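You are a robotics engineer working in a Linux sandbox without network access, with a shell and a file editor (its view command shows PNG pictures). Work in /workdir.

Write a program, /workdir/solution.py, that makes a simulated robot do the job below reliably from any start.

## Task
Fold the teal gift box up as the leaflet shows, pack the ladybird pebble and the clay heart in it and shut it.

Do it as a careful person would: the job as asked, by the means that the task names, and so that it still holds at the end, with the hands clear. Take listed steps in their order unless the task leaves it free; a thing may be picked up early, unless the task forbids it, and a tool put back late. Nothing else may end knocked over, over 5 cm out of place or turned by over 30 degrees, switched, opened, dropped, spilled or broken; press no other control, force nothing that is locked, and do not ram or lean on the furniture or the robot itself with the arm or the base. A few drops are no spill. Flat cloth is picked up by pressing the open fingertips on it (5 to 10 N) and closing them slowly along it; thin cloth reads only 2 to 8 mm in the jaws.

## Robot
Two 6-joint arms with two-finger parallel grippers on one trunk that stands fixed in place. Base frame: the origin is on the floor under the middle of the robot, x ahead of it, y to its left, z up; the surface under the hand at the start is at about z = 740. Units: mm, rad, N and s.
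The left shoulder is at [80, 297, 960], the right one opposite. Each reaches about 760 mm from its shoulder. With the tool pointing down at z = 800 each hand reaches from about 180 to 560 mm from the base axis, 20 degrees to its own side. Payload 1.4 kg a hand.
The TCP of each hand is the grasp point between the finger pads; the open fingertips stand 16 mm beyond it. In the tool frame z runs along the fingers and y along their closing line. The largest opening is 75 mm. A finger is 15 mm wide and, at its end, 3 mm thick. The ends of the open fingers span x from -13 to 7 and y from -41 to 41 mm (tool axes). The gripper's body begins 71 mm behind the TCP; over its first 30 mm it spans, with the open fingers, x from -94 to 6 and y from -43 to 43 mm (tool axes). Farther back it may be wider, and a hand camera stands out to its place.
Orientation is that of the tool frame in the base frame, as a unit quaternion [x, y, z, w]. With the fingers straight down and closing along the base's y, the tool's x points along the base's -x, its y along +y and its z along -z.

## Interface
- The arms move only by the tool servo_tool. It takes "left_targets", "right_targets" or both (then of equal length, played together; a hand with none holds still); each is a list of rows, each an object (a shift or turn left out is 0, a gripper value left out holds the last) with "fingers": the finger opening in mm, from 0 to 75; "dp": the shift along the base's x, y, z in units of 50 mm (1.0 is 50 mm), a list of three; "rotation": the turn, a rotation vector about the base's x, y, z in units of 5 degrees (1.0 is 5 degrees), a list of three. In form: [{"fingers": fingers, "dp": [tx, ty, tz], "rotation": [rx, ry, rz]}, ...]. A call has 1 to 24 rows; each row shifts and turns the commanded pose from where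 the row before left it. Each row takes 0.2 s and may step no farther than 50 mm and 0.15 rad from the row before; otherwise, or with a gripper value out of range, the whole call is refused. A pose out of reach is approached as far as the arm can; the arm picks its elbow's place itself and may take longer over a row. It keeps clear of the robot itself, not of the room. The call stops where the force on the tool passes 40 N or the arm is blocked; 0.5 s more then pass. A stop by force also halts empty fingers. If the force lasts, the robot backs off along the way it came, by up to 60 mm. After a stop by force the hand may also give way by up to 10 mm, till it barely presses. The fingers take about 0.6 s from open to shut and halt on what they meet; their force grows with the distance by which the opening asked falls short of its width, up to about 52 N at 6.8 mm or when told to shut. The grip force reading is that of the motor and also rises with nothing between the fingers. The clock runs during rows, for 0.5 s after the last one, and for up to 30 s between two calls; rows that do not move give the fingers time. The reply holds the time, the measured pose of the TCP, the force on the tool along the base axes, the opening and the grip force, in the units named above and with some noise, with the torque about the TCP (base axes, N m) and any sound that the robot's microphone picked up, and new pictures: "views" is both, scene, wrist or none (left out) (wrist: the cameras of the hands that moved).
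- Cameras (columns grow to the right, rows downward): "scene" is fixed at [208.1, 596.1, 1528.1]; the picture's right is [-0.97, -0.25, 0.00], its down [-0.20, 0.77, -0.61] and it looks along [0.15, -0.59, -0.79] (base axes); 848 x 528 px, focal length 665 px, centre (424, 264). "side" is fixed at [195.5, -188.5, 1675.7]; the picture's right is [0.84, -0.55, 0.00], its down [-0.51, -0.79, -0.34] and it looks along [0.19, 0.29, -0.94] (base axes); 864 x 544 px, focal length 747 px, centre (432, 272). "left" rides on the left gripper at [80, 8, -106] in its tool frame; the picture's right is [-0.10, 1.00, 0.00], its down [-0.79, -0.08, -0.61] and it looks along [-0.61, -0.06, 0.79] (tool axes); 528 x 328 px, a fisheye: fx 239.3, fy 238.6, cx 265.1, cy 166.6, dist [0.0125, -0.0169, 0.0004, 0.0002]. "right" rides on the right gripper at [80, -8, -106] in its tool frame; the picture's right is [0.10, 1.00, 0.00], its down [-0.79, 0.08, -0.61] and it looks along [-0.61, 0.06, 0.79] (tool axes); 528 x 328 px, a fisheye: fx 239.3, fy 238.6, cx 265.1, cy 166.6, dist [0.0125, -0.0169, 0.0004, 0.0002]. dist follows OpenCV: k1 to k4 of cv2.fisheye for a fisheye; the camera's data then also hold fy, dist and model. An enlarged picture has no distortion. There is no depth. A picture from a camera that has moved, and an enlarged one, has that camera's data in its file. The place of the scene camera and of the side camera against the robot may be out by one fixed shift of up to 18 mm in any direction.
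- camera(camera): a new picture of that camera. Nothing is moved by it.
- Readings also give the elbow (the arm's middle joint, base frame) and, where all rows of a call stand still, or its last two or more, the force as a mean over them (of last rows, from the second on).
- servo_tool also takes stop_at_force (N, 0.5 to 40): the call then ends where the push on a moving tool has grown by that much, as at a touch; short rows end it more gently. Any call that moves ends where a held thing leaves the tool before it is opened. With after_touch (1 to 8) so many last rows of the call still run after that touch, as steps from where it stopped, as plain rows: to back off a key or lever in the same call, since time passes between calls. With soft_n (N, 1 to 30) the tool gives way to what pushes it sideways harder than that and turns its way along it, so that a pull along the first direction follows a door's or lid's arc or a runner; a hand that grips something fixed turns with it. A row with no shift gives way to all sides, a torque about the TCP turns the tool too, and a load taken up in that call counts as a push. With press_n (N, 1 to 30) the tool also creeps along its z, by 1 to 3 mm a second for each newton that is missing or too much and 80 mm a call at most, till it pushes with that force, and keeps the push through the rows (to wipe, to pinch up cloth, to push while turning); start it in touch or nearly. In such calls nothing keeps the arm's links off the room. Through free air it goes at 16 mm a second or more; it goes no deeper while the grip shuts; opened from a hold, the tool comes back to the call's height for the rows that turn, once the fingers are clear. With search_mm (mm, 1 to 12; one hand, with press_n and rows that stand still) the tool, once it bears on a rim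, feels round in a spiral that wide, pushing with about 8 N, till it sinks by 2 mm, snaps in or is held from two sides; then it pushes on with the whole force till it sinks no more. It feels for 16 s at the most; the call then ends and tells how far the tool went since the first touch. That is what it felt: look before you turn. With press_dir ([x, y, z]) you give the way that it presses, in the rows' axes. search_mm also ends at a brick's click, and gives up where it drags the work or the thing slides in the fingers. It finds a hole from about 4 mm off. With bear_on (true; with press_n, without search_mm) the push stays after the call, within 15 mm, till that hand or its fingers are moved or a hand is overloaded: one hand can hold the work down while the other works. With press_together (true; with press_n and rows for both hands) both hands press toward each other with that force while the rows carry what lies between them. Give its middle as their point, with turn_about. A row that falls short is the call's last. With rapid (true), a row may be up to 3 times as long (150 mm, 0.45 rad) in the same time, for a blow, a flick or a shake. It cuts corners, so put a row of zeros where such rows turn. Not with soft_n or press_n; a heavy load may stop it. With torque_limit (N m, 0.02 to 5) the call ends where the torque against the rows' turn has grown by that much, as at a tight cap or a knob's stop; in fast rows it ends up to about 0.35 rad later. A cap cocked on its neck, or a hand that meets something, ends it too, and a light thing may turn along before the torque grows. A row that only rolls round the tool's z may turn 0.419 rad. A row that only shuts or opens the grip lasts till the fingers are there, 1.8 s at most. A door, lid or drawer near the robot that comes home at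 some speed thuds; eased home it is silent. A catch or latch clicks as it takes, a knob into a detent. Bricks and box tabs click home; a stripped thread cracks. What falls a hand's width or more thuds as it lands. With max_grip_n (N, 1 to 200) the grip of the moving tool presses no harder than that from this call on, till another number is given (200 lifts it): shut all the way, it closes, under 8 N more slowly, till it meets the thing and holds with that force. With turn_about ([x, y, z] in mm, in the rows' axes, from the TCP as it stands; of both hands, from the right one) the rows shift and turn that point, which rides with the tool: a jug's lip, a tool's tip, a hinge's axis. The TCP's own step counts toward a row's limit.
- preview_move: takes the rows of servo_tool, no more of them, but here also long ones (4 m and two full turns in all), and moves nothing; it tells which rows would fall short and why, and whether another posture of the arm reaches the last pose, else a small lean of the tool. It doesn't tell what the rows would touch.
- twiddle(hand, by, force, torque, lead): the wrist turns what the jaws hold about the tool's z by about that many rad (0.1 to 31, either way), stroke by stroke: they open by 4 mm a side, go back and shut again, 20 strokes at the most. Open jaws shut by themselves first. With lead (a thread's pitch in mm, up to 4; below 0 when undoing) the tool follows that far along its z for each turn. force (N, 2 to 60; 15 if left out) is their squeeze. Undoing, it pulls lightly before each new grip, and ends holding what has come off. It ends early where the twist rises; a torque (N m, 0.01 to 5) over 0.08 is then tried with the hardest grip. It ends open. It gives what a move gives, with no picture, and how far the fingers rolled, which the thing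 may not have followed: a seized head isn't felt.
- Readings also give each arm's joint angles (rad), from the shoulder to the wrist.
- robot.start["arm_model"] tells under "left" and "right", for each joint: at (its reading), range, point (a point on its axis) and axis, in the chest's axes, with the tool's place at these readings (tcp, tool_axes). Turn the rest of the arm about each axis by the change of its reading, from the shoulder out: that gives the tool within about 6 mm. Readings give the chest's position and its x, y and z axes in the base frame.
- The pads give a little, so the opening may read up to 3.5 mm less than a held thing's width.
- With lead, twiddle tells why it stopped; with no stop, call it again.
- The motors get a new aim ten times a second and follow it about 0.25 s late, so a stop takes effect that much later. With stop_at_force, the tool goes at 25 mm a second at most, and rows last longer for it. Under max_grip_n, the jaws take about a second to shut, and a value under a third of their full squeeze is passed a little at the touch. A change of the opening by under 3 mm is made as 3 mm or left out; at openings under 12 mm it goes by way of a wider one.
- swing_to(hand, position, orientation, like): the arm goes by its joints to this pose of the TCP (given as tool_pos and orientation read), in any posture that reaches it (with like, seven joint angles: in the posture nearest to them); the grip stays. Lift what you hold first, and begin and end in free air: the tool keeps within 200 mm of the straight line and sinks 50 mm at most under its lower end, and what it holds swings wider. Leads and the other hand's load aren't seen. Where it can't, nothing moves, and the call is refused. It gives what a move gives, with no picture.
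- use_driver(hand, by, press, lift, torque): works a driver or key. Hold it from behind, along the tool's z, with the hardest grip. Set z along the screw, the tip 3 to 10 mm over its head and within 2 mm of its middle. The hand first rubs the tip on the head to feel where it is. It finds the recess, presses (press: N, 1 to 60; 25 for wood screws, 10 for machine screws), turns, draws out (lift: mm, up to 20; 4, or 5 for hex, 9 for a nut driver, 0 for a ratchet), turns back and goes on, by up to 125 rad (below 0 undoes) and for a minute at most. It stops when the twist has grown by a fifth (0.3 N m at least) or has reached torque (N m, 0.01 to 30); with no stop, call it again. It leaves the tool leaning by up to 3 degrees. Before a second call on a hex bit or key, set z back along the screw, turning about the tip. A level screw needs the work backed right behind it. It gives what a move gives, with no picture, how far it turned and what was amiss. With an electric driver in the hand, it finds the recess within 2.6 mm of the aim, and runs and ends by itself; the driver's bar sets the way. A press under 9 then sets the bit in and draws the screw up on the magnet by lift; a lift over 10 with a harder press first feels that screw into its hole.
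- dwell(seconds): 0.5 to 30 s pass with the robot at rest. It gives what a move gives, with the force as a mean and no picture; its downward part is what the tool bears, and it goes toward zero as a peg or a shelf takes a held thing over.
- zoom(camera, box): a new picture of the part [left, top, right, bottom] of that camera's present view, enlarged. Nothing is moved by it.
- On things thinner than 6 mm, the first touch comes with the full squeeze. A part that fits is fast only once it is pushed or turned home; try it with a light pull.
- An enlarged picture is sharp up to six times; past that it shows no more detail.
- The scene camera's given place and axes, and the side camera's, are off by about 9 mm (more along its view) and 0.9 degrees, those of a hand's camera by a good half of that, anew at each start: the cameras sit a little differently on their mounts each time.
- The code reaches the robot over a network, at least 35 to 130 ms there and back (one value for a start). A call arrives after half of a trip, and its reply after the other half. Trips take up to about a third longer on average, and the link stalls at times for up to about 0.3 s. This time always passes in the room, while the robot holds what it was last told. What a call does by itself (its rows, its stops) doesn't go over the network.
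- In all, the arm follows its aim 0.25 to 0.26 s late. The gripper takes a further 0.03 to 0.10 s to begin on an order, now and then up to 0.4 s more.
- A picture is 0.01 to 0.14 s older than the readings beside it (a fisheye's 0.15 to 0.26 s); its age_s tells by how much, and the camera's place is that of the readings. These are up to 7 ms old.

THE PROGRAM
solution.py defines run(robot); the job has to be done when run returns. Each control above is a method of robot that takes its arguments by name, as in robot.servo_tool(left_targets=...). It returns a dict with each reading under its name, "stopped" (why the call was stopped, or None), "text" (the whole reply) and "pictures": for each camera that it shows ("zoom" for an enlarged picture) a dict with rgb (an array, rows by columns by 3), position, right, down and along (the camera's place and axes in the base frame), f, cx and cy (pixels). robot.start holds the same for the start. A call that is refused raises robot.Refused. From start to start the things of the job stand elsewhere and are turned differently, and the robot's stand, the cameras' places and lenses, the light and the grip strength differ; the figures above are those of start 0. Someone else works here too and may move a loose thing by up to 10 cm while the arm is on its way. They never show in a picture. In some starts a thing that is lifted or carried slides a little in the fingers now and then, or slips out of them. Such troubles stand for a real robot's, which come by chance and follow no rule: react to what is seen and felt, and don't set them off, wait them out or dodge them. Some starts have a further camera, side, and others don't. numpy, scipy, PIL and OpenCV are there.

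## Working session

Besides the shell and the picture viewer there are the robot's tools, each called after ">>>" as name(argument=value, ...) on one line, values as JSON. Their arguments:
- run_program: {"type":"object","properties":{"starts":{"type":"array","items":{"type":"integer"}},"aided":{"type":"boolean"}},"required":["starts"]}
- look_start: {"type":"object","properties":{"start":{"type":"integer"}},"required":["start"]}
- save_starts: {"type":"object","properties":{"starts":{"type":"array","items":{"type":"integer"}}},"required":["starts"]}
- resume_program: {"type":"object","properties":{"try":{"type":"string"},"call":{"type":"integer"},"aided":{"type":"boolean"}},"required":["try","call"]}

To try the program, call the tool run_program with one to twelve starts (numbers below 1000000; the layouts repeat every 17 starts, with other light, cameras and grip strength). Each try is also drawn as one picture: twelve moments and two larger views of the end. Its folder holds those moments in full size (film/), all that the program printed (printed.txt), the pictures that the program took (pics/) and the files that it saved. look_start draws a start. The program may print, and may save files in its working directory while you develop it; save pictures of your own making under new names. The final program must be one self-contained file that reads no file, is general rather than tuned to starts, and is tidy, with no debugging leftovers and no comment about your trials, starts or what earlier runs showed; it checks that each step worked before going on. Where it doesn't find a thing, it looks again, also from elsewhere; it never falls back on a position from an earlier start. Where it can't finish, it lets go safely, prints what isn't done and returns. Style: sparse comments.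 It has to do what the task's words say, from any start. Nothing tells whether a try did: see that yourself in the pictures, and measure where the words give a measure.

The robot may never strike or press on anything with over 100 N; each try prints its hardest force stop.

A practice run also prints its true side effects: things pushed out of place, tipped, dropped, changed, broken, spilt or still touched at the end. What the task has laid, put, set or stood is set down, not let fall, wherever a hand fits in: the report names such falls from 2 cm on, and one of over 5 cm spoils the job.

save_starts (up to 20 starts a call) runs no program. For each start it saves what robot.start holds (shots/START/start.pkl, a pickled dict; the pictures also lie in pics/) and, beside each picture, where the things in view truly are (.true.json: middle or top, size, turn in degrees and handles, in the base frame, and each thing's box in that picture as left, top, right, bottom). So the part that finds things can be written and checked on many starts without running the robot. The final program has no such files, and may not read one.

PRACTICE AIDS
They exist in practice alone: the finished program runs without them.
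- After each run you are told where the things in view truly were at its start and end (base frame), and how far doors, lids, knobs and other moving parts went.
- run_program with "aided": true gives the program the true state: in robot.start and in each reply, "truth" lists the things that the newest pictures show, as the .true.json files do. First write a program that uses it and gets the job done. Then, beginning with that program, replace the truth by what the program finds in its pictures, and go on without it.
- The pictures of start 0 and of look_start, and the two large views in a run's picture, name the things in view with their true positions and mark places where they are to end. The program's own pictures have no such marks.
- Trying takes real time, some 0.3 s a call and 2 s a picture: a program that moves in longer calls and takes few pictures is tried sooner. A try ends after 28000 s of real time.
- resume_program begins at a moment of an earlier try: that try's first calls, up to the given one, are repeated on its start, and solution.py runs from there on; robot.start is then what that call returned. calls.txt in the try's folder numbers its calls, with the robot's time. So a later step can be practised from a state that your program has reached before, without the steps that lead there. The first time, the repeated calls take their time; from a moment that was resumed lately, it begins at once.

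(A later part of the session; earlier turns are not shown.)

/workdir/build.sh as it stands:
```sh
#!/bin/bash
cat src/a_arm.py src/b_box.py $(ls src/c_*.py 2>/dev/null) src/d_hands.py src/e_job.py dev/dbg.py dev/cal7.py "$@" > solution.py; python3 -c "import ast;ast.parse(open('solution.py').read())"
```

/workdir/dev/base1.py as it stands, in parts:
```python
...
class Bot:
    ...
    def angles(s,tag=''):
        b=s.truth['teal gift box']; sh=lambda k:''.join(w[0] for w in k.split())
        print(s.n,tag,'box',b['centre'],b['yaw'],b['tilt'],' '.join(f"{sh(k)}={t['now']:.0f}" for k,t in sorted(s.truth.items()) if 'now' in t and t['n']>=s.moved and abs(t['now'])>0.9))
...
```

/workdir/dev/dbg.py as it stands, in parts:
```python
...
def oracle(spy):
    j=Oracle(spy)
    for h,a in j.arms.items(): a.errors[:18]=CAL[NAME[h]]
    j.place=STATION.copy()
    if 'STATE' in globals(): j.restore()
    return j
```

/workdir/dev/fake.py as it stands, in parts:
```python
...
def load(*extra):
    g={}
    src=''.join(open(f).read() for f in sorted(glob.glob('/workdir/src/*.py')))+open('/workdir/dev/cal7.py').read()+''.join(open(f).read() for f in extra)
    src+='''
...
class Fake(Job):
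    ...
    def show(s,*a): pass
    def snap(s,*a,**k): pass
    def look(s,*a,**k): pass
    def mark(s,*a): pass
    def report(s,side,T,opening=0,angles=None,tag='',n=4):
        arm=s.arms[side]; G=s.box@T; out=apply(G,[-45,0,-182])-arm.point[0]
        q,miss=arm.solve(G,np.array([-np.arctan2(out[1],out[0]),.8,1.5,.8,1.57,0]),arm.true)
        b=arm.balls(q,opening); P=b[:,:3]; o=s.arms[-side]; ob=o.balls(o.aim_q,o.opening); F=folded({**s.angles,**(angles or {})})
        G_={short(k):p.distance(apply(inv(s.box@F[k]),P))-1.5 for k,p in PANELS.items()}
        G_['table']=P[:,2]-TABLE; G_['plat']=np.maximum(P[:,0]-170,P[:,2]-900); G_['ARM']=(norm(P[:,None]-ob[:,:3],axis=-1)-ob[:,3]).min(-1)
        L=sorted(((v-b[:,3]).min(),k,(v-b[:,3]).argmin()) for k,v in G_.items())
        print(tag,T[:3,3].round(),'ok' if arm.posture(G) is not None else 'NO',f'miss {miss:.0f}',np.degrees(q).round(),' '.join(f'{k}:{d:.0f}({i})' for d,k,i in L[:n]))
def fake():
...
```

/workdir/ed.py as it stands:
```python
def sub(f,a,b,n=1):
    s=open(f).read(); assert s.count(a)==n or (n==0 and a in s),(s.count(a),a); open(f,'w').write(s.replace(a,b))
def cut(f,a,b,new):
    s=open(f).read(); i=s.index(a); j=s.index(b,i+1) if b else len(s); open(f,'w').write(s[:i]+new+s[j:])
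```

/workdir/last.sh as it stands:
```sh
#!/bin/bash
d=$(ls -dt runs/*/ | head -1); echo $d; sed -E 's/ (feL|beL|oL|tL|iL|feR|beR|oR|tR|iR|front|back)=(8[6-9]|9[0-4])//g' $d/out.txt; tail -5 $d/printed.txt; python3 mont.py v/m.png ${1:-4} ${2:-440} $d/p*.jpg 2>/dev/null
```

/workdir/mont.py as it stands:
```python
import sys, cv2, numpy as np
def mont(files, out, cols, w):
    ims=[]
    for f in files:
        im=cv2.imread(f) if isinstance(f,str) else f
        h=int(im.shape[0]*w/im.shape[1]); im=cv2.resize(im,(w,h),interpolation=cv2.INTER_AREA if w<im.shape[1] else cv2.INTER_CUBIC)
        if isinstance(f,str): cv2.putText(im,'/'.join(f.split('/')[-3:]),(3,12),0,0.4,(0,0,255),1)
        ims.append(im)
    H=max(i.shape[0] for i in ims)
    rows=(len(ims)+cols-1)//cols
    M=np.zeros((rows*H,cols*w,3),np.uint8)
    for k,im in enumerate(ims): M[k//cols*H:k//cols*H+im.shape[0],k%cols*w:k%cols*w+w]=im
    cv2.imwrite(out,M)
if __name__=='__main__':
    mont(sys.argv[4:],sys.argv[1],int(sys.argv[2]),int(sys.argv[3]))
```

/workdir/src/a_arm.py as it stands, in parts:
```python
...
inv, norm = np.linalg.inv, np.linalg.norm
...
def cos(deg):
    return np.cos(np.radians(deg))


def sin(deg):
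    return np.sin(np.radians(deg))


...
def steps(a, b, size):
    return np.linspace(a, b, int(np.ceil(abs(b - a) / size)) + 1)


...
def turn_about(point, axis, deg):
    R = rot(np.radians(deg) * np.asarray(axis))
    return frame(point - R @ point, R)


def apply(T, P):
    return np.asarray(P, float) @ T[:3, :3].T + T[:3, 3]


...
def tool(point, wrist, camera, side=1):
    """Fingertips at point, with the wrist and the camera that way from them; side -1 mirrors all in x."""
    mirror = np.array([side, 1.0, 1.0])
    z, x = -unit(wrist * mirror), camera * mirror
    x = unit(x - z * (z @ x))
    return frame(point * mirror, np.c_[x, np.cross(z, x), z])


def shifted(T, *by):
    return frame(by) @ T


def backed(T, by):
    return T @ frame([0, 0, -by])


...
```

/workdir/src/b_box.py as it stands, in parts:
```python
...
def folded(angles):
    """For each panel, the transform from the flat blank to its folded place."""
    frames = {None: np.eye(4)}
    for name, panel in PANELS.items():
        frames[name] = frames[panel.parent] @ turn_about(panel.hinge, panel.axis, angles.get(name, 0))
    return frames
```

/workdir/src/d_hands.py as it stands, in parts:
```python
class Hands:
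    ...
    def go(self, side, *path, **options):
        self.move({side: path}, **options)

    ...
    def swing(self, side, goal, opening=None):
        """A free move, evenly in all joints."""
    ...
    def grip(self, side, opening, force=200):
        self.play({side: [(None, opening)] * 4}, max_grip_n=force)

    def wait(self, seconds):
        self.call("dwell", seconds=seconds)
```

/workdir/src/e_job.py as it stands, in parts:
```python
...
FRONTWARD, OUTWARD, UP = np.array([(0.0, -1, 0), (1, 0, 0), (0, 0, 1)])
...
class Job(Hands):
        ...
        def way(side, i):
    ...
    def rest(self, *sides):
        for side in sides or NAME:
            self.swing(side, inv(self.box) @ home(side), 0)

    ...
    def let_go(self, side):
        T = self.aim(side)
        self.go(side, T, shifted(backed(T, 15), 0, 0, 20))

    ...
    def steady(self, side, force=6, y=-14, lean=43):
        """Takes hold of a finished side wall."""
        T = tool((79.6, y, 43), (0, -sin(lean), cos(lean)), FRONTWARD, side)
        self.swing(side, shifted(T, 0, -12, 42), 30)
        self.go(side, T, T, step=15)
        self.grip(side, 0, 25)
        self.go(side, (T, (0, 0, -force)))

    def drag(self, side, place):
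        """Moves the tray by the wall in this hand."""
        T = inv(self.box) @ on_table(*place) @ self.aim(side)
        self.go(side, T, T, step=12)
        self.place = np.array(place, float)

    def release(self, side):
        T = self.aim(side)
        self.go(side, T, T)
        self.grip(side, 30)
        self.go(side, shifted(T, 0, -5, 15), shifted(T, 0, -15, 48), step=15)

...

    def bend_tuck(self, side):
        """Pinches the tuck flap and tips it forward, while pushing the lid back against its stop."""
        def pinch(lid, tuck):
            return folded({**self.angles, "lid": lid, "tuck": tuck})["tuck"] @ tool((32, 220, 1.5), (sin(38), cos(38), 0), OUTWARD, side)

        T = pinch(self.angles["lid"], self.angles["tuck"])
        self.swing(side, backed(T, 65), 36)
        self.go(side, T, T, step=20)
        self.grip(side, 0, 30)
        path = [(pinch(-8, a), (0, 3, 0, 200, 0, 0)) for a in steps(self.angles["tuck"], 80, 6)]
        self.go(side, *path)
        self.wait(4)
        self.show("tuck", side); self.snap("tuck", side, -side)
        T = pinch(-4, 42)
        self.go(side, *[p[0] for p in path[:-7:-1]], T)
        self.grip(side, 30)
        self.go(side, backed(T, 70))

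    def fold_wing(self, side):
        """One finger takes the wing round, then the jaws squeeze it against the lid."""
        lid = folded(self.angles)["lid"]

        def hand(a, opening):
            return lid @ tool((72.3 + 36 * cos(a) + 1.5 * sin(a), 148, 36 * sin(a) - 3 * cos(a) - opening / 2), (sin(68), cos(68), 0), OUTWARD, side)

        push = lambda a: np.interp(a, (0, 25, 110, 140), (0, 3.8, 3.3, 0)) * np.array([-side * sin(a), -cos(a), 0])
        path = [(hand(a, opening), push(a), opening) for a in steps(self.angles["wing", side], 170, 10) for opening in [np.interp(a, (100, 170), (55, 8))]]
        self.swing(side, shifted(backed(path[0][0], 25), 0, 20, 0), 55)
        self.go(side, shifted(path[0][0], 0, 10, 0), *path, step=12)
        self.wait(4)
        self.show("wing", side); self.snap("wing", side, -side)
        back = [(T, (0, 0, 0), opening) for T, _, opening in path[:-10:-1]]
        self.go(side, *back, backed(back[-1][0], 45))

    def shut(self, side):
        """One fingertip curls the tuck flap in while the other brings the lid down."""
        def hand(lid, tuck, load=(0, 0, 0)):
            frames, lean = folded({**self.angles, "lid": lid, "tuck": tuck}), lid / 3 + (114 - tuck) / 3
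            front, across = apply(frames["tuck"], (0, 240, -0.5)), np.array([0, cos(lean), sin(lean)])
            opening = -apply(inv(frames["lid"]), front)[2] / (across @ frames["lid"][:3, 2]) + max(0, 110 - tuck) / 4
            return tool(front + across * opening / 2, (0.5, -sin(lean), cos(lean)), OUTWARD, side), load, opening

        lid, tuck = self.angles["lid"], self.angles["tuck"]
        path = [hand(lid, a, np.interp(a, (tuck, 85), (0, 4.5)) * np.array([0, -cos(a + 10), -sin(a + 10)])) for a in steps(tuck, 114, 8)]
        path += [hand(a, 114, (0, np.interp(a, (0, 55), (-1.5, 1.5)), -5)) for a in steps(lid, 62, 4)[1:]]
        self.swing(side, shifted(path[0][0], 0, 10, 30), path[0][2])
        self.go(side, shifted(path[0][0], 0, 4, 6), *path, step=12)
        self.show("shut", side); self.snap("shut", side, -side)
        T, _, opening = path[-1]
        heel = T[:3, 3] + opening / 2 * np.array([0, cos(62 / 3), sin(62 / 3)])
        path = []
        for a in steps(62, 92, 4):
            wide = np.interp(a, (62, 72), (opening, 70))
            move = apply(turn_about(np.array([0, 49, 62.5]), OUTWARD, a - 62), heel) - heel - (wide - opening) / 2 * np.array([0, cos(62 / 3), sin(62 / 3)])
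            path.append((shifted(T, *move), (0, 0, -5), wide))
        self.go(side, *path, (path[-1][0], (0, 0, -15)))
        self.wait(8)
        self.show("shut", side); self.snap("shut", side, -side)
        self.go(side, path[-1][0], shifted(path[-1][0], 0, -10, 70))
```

```bash
cd /workdir; ./last.sh 6 320
```

```text
runs/086_start7/
   371 2 [  0.  47. 194.] e [ 0.  2. -0.] [ 0.  0. -0.] F [-3.  5.  1.] o 42.6 g 0.1 [439.0, 0.0, 742.0] -91.0 tuck=40 wL=101 wR=100
   372 4 [  1.  37. 187.] e [ 1. -4.  0.] [-1. -0.  0.] F [ 4. -6. -1.] o 45.4 g 0.1 [434.0, 1.0, 742.0] -91.0 lid=5 tuck=44 wL=101 wR=100
   373 6 [  1.  31. 176.] e [ 1. -5. -1.] [-1. -0. -0.] F [ 0. -1.  3.] o 45.4 g 0.1 [434.0, 2.0, 741.0] -91.0 lid=9 tuck=52 wL=101 wR=100
   374 8 [  2.  31. 167.] e [ 2. -3.  1.] [-1. -0. -0.] F [ 2. -5.  4.] o 45.4 g 0.1 [434.0, 2.0, 741.0] -91.0 lid=11 tuck=61 wL=101 wR=100
   375 10 [  3.  34. 164.] e [ 3.  2. 10.] [ 1.  0. -1.] F [ 1. -2.  6.] o 39.5 g 0.5 [434.0, 2.0, 741.0] -91.0 lid=7 tuck=71 wL=101 wR=100
   376 12 [  2.  49. 162.] e [ 2. 17. 18.] [ 4.  1. -1.] F [ 6. -8.  6.] o 36.6 g 0.6 [434.0, 2.0, 747.0] -91.0 lid=7 tuck=85 wL=101 wR=100
   377 14 [  5.  -7. 126.] e [  5. -28. -13.] [-6. -2. -0.] F [-0. -1.  4.] o 33.9 g 0.8 [447.0, 0.0, 741.0] -89.0 lid=43 tuck=71 wL=100 wR=100
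   378 16 [  8. -10. 111.] e [  8. -22. -22.] [-6. -3. -0.] F [-4.  6.  2.] o 33.8 g 0.6 [457.0, -4.0, 741.0] -88.0 lid=55 tuck=64 wL=100 wR=100
   379 18 [  8. -13. 106.] e [  8. -17. -20.] [-4. -3. -0.] F [-3.  4.  3.] o 37.0 g 0.1 [457.0, -4.0, 741.0] -88.0 lid=59 tuck=63 wL=100 wR=100
   380 20 [  9. -18.  98.] e [  9. -15. -20.] [-4. -2. -0.] F [-5.  6.  0.] o 36.8 g 0.0 [458.0, -4.0, 741.0] -87.0 lid=64 tuck=61 wL=100 wR=100
   381 22 [ 10. -21.  89.] e [ 10. -12. -20.] [-3. -2. -0.] F [-2.  4.  0.] o 39.8 g 0.4 [458.0, -4.0, 741.0] -87.0 lid=68 tuck=60 wL=100 wR=100
   382 24 [ 10. -23.  82.] e [ 10. -10. -17.] [-3. -2. -0.] F [-2.  4.  1.] o 40.0 g 0.0 [458.0, -4.0, 741.0] -88.0 lid=73 tuck=57 wL=100 wR=100
   383 26 [ 11. -24.  74.] e [ 11.  -8. -16.] [-2. -2. -1.] F [-2.  4.  1.] o 43.0 g 0.5 [459.0, -4.0, 741.0] -88.0 lid=78 tuck=53 wL=100 wR=100
   384 28 [ 11. -25.  64.] e [ 11.  -8. -16.] [-2. -2. -0.] F [-2.  2.  2.] o 47.0 g 0.1 [460.0, -4.0, 741.0] -87.0 lid=85 tuck=47 wL=100 wR=100
384 shut R p [ 11.  -24.9  63.7] err [ 11.   -7.9 -15.8] F [-2.3  2.2  1.8] o 47.0 g 0.1 q [ 43.  28. 111.   8.  85. -54.]
386 t=627 shut [460.0, -4.0, 741.0] -87.0 0 lid=85 tuck=47 wL=100 wR=100
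   387 2 [ 10. -29.  61.] e [ 10.  -7. -14.] [-2. -2. -0.] F [-4.  4.  2.] o 55.0 g 1.0 [459.0, -5.0, 741.0] -87.0 lid=85 tuck=45 wL=100 wR=100
   388 4 [ 10. -33.  57.] e [10. -1. -9.] [-1. -2. -0.] F [2. 2. 2.] o 69.8 g 1.2 [461.0, -5.0, 741.0] -87.0 lid=86 tuck=41 wL=100 wR=100
   389 6 [ 10. -33.  56.] e [10.  1. -4.] [-0. -2. -1.] F [2. 1. 7.] o 69.6 g 0.1 [461.0, -5.0, 741.0] -87.0 lid=86 tuck=39 wL=100 wR=100
   390 8 [  9. -32.  55.] e [9. 2. 2.] [ 0. -1. -1.] F [ 2. -1.  9.] o 69.6 g 0.2 [461.0, -5.0, 741.0] -87.0 lid=86 tuck=39 wL=100 wR=100
   391 10 [ 10. -35.  51.] e [10. -1.  1.] [ 1. -2. -1.] F [ 2. -1. 20.] o 69.8 g 1.8 [461.0, -5.0, 741.0] -87.0 lid=86 tuck=41 wL=100 wR=100
392 shut R p [  9.9 -35.3  50.4] err [ 9.9 -0.6  0.5] F [ 2.4 -1.9 19.5] o 69.9 g 2.5 q [ 45.  28. 117.   1.  89. -53.]
394 t=641 shut [462.0, -5.0, 741.0] -87.0 0 lid=87 tuck=41 wL=100 wR=100
403 t=652 look [462.0, -2.0, 741.0] -86.0 0 lid=51 tuck=44 wL=100 wR=100
408 t=663 look [462.0, -2.0, 741.0] -86.0 0 lid=51 tuck=44 wL=100 wR=100
```

```bash
cd /workdir
cat > t11.py <<'E'
import sys; sys.path.insert(0,'dev')
from fake import load
globals().update(load('runs/083_start7/mark_rollL.txt'))
j=fake(); j.place=np.array([440.,0,-90]); j.angles.update(front=89,back=90)
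j.steady(-1)
for slant,cam in ((78,FRONTWARD),(84,FRONTWARD),(90,FRONTWARD),(90,-FRONTWARD)):
  for a in (0,40,80,110,145):
    T=folded({**j.angles,'lid':-3,'tuck':a})['tuck']@tool((47,240,1.5),(sin(slant),cos(slant),0),cam,1)
    j.report(1,T,3,dict(tuck=a,lid=-3),f'{slant} {cam[1]} {a}',4)
E
python3 t11.py
```

```text
78 -1.0 0 [ 47.  56. 192.] ok miss 0 [ 13.  34.  96.   7.  18. -48.] tuck:-9(9) wR:26(8) lid:30(8) back:81(29)
78 -1.0 40 [ 47.  32. 185.] ok miss 0 [ 15.  23. 126. -37.  25. -64.] tuck:-9(9) wR:27(8) lid:30(8) back:82(29)
78 -1.0 80 [ 47.  19. 165.] NO miss 0 [ 17.  37. 140. -84.  29. -86.] tuck:-9(9) lid:30(8) wR:35(9) front:66(18)
78 -1.0 110 [ 47.  20. 146.] NO miss 104 [13. 62. 96. 88.  2. 91.] wR:7(29) front:28(6) oR:34(5) tR:34(5)
78 -1.0 145 [ 47.  32. 129.] NO miss 96 [13. 73. 82. 80.  2. 66.] table:-4(24) tR:1(3) oR:1(3) iR:2(3)
84 -1.0 0 [ 47.  56. 192.] ok miss 0 [ 12.  34. 104. -21.  14. -31.] tuck:-9(9) wR:25(8) lid:30(8) back:74(29)
84 -1.0 40 [ 47.  32. 185.] ok miss 0 [ 13.  28. 126. -50.  18. -57.] tuck:-9(9) wR:27(8) lid:30(8) back:78(29)
84 -1.0 80 [ 47.  19. 165.] NO miss 0 [ 15.  39. 136. -85.  22. -84.] tuck:-9(9) lid:30(8) wR:33(2) front:66(21)
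84 -1.0 110 [ 47.  20. 146.] NO miss 75 [12. 63. 92. 88.  2. 95.] wR:16(29) tuck:20(8) front:29(7) oR:37(5)
84 -1.0 145 [ 47.  32. 129.] NO miss 67 [12. 72. 79. 77.  2. 73.] table:4(24) tR:7(5) oR:7(5) iR:10(3)
90 -1.0 0 [ 47.  56. 192.] ok miss 0 [ 11.  41. 110. -65.  12.   1.] tuck:-9(9) wR:21(29) lid:28(10) back:66(29)
90 -1.0 40 [ 47.  32. 185.] ok miss 0 [ 12.  36. 125. -75.  13. -40.] tuck:-9(9) wR:26(8) lid:28(10) back:72(29)
90 -1.0 80 [ 47.  19. 165.] NO miss 68 [ 12.  57.  89.  88.   2. 118.] tuck:7(9) wR:23(27) lid:41(2) front:58(7)
90 -1.0 110 [ 47.  20. 146.] NO miss 45 [12. 63. 87. 88.  2. 99.] tuck:2(8) wR:23(28) front:33(7) lid:43(2)
90 -1.0 145 [ 47.  32. 129.] NO miss 38 [11. 71. 77. 75.  2. 80.] tuck:-6(0) wR:-1(6) oR:16(5) tR:16(5)
90 1.0 0 [ 47.  56. 192.] NO miss 30 [ 9. 62. 72. 55.  2. 78.] wR:-10(15) tuck:-6(8) lid:8(11) back:57(15)
90 1.0 40 [ 47.  32. 185.] NO miss 50 [ 11.  54. 108. -67.  11. 118.] wR:-14(15) tuck:-3(1) lid:1(3) table:45(30)
90 1.0 80 [ 47.  19. 165.] ok miss 0 [ 11.  56. 107. -77.  12. 101.] tuck:-9(1) wR:-7(15) lid:3(3) table:47(30)
90 1.0 110 [ 47.  20. 146.] ok miss 0 [ 11.  55. 107. -76.  12.  71.] tuck:-9(1) wR:-7(13) lid:2(11) back:47(16)
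90 1.0 145 [ 47.  32. 129.] ok miss 0 [ 11.  53. 109. -76.  12.  36.] wR:-16(14) tuck:-9(9) lid:-2(11) table:27(29)
```

```bash
cd /workdir; python3 - <<'E'
from ed import *
f='src/e_job.py'
cut(f,'    def bend_tuck(','    def fold_wing(','''    def bend_tuck(self, side):
        """Pinches the tuck flap and tips it forward; then the upper finger alone takes it on round."""
        def hand(tuck, lid, force=0):
            follow = np.interp(tuck, (0, 84, 150), (0, 84, 60))
            opening = 3 + 34 * sin(tuck - follow)
            T = folded({**self.angles, "lid": lid, "tuck": tuck})["tuck"] @ turn_about(np.array([0, 237, 0]), OUTWARD, follow - tuck)
            pinch = np.interp(tuck, (65, 84), (1, 0))
            push = np.r_[(1 - pinch) * np.array([0, -cos(max(tuck + lid, 108)), -sin(max(tuck + lid, 108))]) + pinch * np.array([0, 0.45, 0]), 33 * pinch, 0, 0]
            return T @ tool((32, 237, opening / 2), (sin(40), cos(40), 0), OUTWARD, side), force * push, opening if tuck > 84 else None

        T = hand(self.angles["tuck"], self.angles["lid"])[0]
        self.swing(side, backed(T, 48), 36)
        self.go(side, T, T, step=20)
        self.grip(side, 0, 30)
        self.go(side, *[hand(a, np.interp(a, (110, 135), (-3, -10)), 6) for a in steps(self.angles["tuck"], 150, 6)])
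        self.wait(4)
        self.show("tuck", side); self.snap("tuck", side, -side)
        path = [hand(a, np.interp(a, (110, 150), (-3, -10)))[0] for a in steps(150, 110, 8)]
        self.go(side, *path, shifted(path[-1], 0, 0, 15), shifted(backed(path[-1], 55), 0, 0, 10), step=12)

''')
sub(f,'''tool((72.3 + 36 * cos(a) + 1.5 * sin(a), 148, 36 * sin(a) - 3 * cos(a) - opening / 2), (sin(68), cos(68), 0), OUTWARD, side)''',
 '''tool((74 + 33 * cos(a), 146, 34 * sin(a) - 3 * cos(a) - opening / 2), (sin(72), cos(72), 0), OUTWARD, side)''')
sub(f,'(0, 3.8, 3.3, 0)','(0, 2.8, 2.8, 0)')
cut(f,'    def shut(',None,'''    def lean_on(self, side):
        """Sets the parted fingertips on a side wall's outer corner, clear of the lid's way."""
        T = tool((80.5, -10, 59.5), (sin(48), -0.1, cos(48)), FRONTWARD, side)
        self.swing(side, backed(T, 35), 12)
        self.go(side, shifted(T, 3 * side, 0, 8), shifted(T, 2 * side, 0, 0), (T, (0, 0, -6)), (T, (-3 * side, 0, -18)), step=10)

    def shut(self, side):
        """One fingertip curls the tuck flap in while the other brings the lid down."""
        def hand(lid, tuck, force=0):
            frames, lean = folded({**self.angles, "lid": lid, "tuck": tuck}), lid / 3
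            front, across = apply(frames["tuck"], (0, 242, -0.5)), np.array([0, cos(lean), sin(lean)])
            opening = apply(inv(frames["lid"]), front)[2] / cos(lid + lean * -1) + max(0, 112 - tuck) / 3
            T = tool(front + across * opening / 2, (0.5, -sin(lean), cos(lean)), OUTWARD, side)
            return T, force * frames["lid"][:3, :3] @ (0, -1, 0.15 * (tuck > 112)), opening

        lid, tuck = self.angles["lid"], self.angles["tuck"]
        path = [hand(lid, a, np.interp(a, (tuck, 118), (1, 4.2))) for a in steps(tuck, 118, 6)]
        path += [hand(a, 118, 4.2) for a in steps(lid, 60, 4)[1:]]
        self.swing(side, shifted(path[0][0], 0, 0, 30), path[0][2])
        self.go(side, shifted(path[0][0], 0, 0, 6), *path, step=12)
        self.show("shut", side); self.snap("shut", side, -side)
        T, _, opening = path[-1]
        across = np.array([0, cos(20), sin(20)])
        heel = T[:3, 3] + opening / 2 * across
        path = []
        for a in steps(60, 92, 4):
            wide = np.interp(a, (60, 68), (opening, 70))
            move = apply(turn_about(np.array([0, 49, 62.5]), OUTWARD, a - 60), heel) - heel - (wide - opening) / 2 * across
            path.append((shifted(T, *move), (0, 0, -5), wide))
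        self.go(side, *path, (path[-1][0], (0, 0, -15)))
        self.wait(8)
        self.show("shut", side); self.snap("shut", side, -side)
        self.go(side, path[-1][0], shifted(path[-1][0], 0, -10, 70))
''')
E
cat > dev/x2.py <<'E'
def main(spy):
    j=oracle(spy); j.angles.update(front=89,back=90)
    j.steady(-1,0,15,35); j.drag(-1,(440,0,-90)); j.release(-1); j.look(); j.steady(-1,15); j.look(); j.mark('held'); j.trace=3
    j.bend_tuck(1); j.look(); j.mark('tuck'); j.trace=0
    j.fold_wing(1); j.release(-1); j.rest(-1); j.look()
    j.steady(1,15); j.look(); j.fold_wing(-1); j.release(1); j.rest(); j.look(); j.mark('wings')
    j.lean_on(-1); j.show('lean',-1); j.look(); j.trace=3; j.shut(1); j.let_go(-1); j.rest(); j.look(); j.wait(10); j.look()
E
./build.sh runs/083_start7/mark_rollL.txt dev/x2.py
```

```text
(no output)
```

>>> resume_program(try="083_start7", call=273, aided=true)

```text
start 7: the program ran to its end; ended at 608 s after 88 calls; force stops 0; side effects: gift box left roll is still touched; picture: runs/087_start7/film.png
truly, at the start (base frame, mm): teal gift box middle [364.0, -8.0, 741.0], turned -98.0 degrees; ladybird pebble middle [286.0, 249.0, 751.0], turned -126.0 degrees; teal gift box inside top [368.0, -8.0, 743.0], turned -98.0 degrees; clay heart middle [290.0, -398.0, 748.0], turned -104.0 degrees; teal gift box right inner wall middle [340.0, -187.0, 741.0], turned to -0.0 degrees (shut 90.0, open 0.0); teal gift box right wall top middle [345.0, -154.0, 741.0], turned to -0.0 degrees (shut 90.0, open 0.0); teal gift box right outer wall middle [349.0, -121.0, 741.0], turned to -0.0 degrees (shut 90.0, open 0.0); teal gift box right back ear middle [428.0, -118.0, 741.0], turned to 0.0 degrees (shut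 90.0, open 0.0); teal gift box right lid wing middle [507.0, -122.0, 741.0], turned to 0.0 degrees (shut 90.0, open 0.0); teal gift box right front ear middle [273.0, -98.0, 741.0], turned to -0.0 degrees (shut 90.0, open 0.0); teal gift box left front ear middle [300.0, 103.0, 741.0], turned to -0.0 degrees (shut 90.0, open 0.0); teal gift box front wall middle [286.0, 3.0, 741.0], turned to 0.0 degrees (shut 90.0, open 0.0); teal gift box back wall middle [443.0, -18.0, 741.0], turned to -0.0 degrees (shut 90.0, open 0.0); teal gift box left outer wall middle [379.0, 105.0, 741.0], turned to -0.0 degrees (shut 90.0, open 0.0); teal gift box left wall top middle [384.0, 139.0, 741.0], turned to -0.0 degrees (shut 90.0, open 0.0); teal gift box lid middle [520.0, -28.0, 741.0], turned to -0.0 degrees (shut 90.0, open 0.0)
truly, at the end (base frame, mm): teal gift box middle [441.0, -1.0, 741.0], turned -91.0 degrees; ladybird pebble middle [286.0, 249.0, 751.0], turned -126.0 degrees; teal gift box inside top [445.0, -1.0, 743.0], turned -91.0 degrees; clay heart middle [290.0, -398.0, 748.0], turned -104.0 degrees; teal gift box left wall top middle [442.0, 79.0, 802.0], turned to 92.4 degrees (shut 90.0, open 0.0); teal gift box left outer wall middle [442.0, 83.0, 772.0], turned to 90.5 degrees (shut 90.0, open 0.0); teal gift box left inner wall middle [442.0, 76.0, 772.0], turned to 87.4 degrees (shut 90.0, open 0.0); teal gift box left lid wing middle [469.0, 68.0, 850.0], turned to 99.4 degrees (shut 90.0, open 0.0); teal gift box front wall middle [391.0, 0.0, 772.0], turned to 89.5 degrees (shut 90.0, open 0.0); teal gift box back wall middle [490.0, -1.0, 772.0], turned to 89.9 degrees (shut 90.0, open 0.0); teal gift box lid middle [490.0, -1.0, 850.0], turned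 to -0.7 degrees (shut 90.0, open 0.0); teal gift box tuck flap middle [466.0, -1.0, 908.0], turned to 67.6 degrees (shut 90.0, open 0.0); teal gift box right lid wing middle [467.0, -69.0, 850.0], turned to 99.4 degrees (shut 90.0, open 0.0); teal gift box right inner wall middle [440.0, -77.0, 773.0], turned to 88.4 degrees (shut 90.0, open 0.0); teal gift box right wall top middle [439.0, -81.0, 802.0], turned to 90.9 degrees (shut 90.0, open 0.0); teal gift box right outer wall middle [439.0, -84.0, 772.0], turned to 89.5 degrees (shut 90.0, open 0.0)
truly, parts that move: teal gift box right inner wall turns from 90 (shut) to 0 (open) degrees: -0 at the start, -0 to 88.8 on the way, 88.4 at the end; teal gift box right wall top turns from 90 (shut) to 0 (open) degrees: -0 at the start, -0 to 92.6 on the way, 90.9 at the end; teal gift box right outer wall turns from 90 (shut) to 0 (open) degrees: -0 at the start, -0 to 90.4 on the way, 89.5 at the end; teal gift box right back ear turns from 90 (shut) to 0 (open) degrees: 0 at the start, 0 to 0 on the way, 0 at the end; teal gift box right lid wing turns from 90 (shut) to 0 (open) degrees: 0 at the start, 0 to 172 on the way, 99.4 at the end; teal gift box right front ear turns from 90 (shut) to 0 (open) degrees: -0 at the start, -0 to 90 on the way, 89.4 at the end; teal gift box left front ear turns from 90 (shut) to 0 (open) degrees: -0 at the start, -0 to 90 on the way, 89.8 at the end; teal gift box front wall turns from 90 (shut) to 0 (open) degrees: 0 at the start, 0 to 89.5 on the way, 89.5 at the end
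```

```bash
cd /workdir; ./last.sh 6 320
```

```text
runs/087_start7/
286 t=492 look [439.0, -2.0, 741.0] -91.0 0
294 t=500 look [439.0, -2.0, 741.0] -92.0 0
MARK held 294
   298 3 [ 34.  56. 188.] e [ 2.  6. -1.] [ 1. -0. -1.] F [-3.  7.  1.] o 2.2 g 33.8 [439.0, -2.0, 742.0] -92.0 lid=-3 tuck=13
   299 6 [ 35.  45. 186.] e [ 3.  4. -0.] [ 0. -0. -1.] F [-2.  3.  1.] o 2.4 g 33.7 [439.0, -2.0, 742.0] -92.0 tuck=27
   300 9 [ 35.  36. 181.] e [3. 4. 0.] [ 1. -0. -1.] F [-4.  3.  1.] o 2.4 g 33.7 [439.0, -2.0, 742.0] -92.0 tuck=44
   301 12 [ 34.  28. 174.] e [2. 2. 1.] [ 0. -0. -0.] F [-0.  0.  1.] o 2.4 g 32.9 [439.0, -2.0, 742.0] -91.0 tuck=60
   302 15 [ 34.  23. 161.] e [ 2.  1. -2.] [-0. -0. -0.] F [-0. -1.  6.] o 2.2 g 33.9 [439.0, -2.0, 741.0] -91.0 tuck=78
   303 18 [ 35.  22. 154.] e [3. 2. 5.] [ 1.  0. -0.] F [-1. -1.  4.] o 14.9 g 3.1 [439.0, -2.0, 741.0] -91.0 lid=2 tuck=78
   304 21 [ 35.  27. 144.] e [ 3.  7. 10.] [ 2.  1. -1.] F [-0. -1.  5.] o 27.0 g 3.2 [439.0, -2.0, 741.0] -91.0 lid=-3 tuck=92
   305 24 [ 36.  36. 133.] e [4. 9. 8.] [ 2.  0. -2.] F [-0. -3.  2.] o 34.9 g 2.1 [439.0, -2.0, 741.0] -91.0 lid=-9 tuck=122
   306 27 [ 36.  46. 133.] e [ 4. 15. 15.] [ 4.  0. -2.] F [ 0. -3.  2.] o 38.1 g 1.0 [439.0, -2.0, 741.0] -91.0 lid=-14 tuck=124
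307 tuck R p [ 36.1  46.2 132.5] err [ 4.1 14.7 15.4] F [-0.3 -2.5  1.8] o 38.1 g 1.5 q [ 36.  21. 135. -42.  84. -72.]
309 t=524 tuck [439.0, -2.0, 741.0] -91.0 0 lid=-14 tuck=124
   310 3 [ 31.  32. 140.] e [-1.  7. 17.] [ 3.  1. -1.] F [0. 1. 4.] o 38.1 g 0.5 [439.0, -2.0, 741.0] -91.0 lid=-6 tuck=102
   311 6 [ 31.  21. 145.] e [-1.  2.  7.] [ 1.  1. -0.] F [1. 1. 4.] o 37.9 g 0.1 [439.0, -2.0, 741.0] -91.0 tuck=82
   312 9 [ 68. -21. 157.] e [ 0.  0. -4.] [-0. -0. -0.] F [-3.  3. -3.] o 37.8 g 0.2 [439.0, -2.0, 741.0] -91.0 tuck=73
316 t=530 look [439.0, -2.0, 741.0] -91.0 0 tuck=73
MARK tuck 316
320 wing R p [44.7 46.4 96.7] err [ 3.2  0.3 -1.8] F [ 1.8 -2.7  0.9] o 7.5 g 1.1 q [ 14.  40. 105.  -5.  25. -53.]
322 t=547 wing [439.0, -2.0, 742.0] -92.0 0 tuck=70 wR=171
331 t=559 look [439.0, -2.0, 741.0] -92.0 0 tuck=70 wR=100
340 t=573 look [439.0, 0.0, 742.0] -91.0 0 tuck=71 wR=99
343 wing L p [-48.3  46.3  96. ] err [-6.8 -0.4 -2.5] F [-3.1 -4.7  1.8] o 7.0 g 1.8 q [ 12.  43.  98.   8.  21. -55.]
345 t=587 wing [439.0, 0.0, 743.0] -91.0 1 wL=170 wR=99
355 t=603 look [440.0, 0.0, 741.0] -91.0 0 tuck=68 wL=99 wR=99
MARK wings 355
357 lean L p [-83.8 -13.8  55.1] err [-3.3 -3.8 -4.4] F [-6.2 -1.5 21.2] o 13.0 g 4.7 q [ 11.  41. 104.  16.  45.  22.]
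361 t=608 look [441.0, -1.0, 741.0] -91.0 0 tuck=68 wL=99 wR=99
TROUBLE the right arm can't reach [482.  -1. 943.]
```

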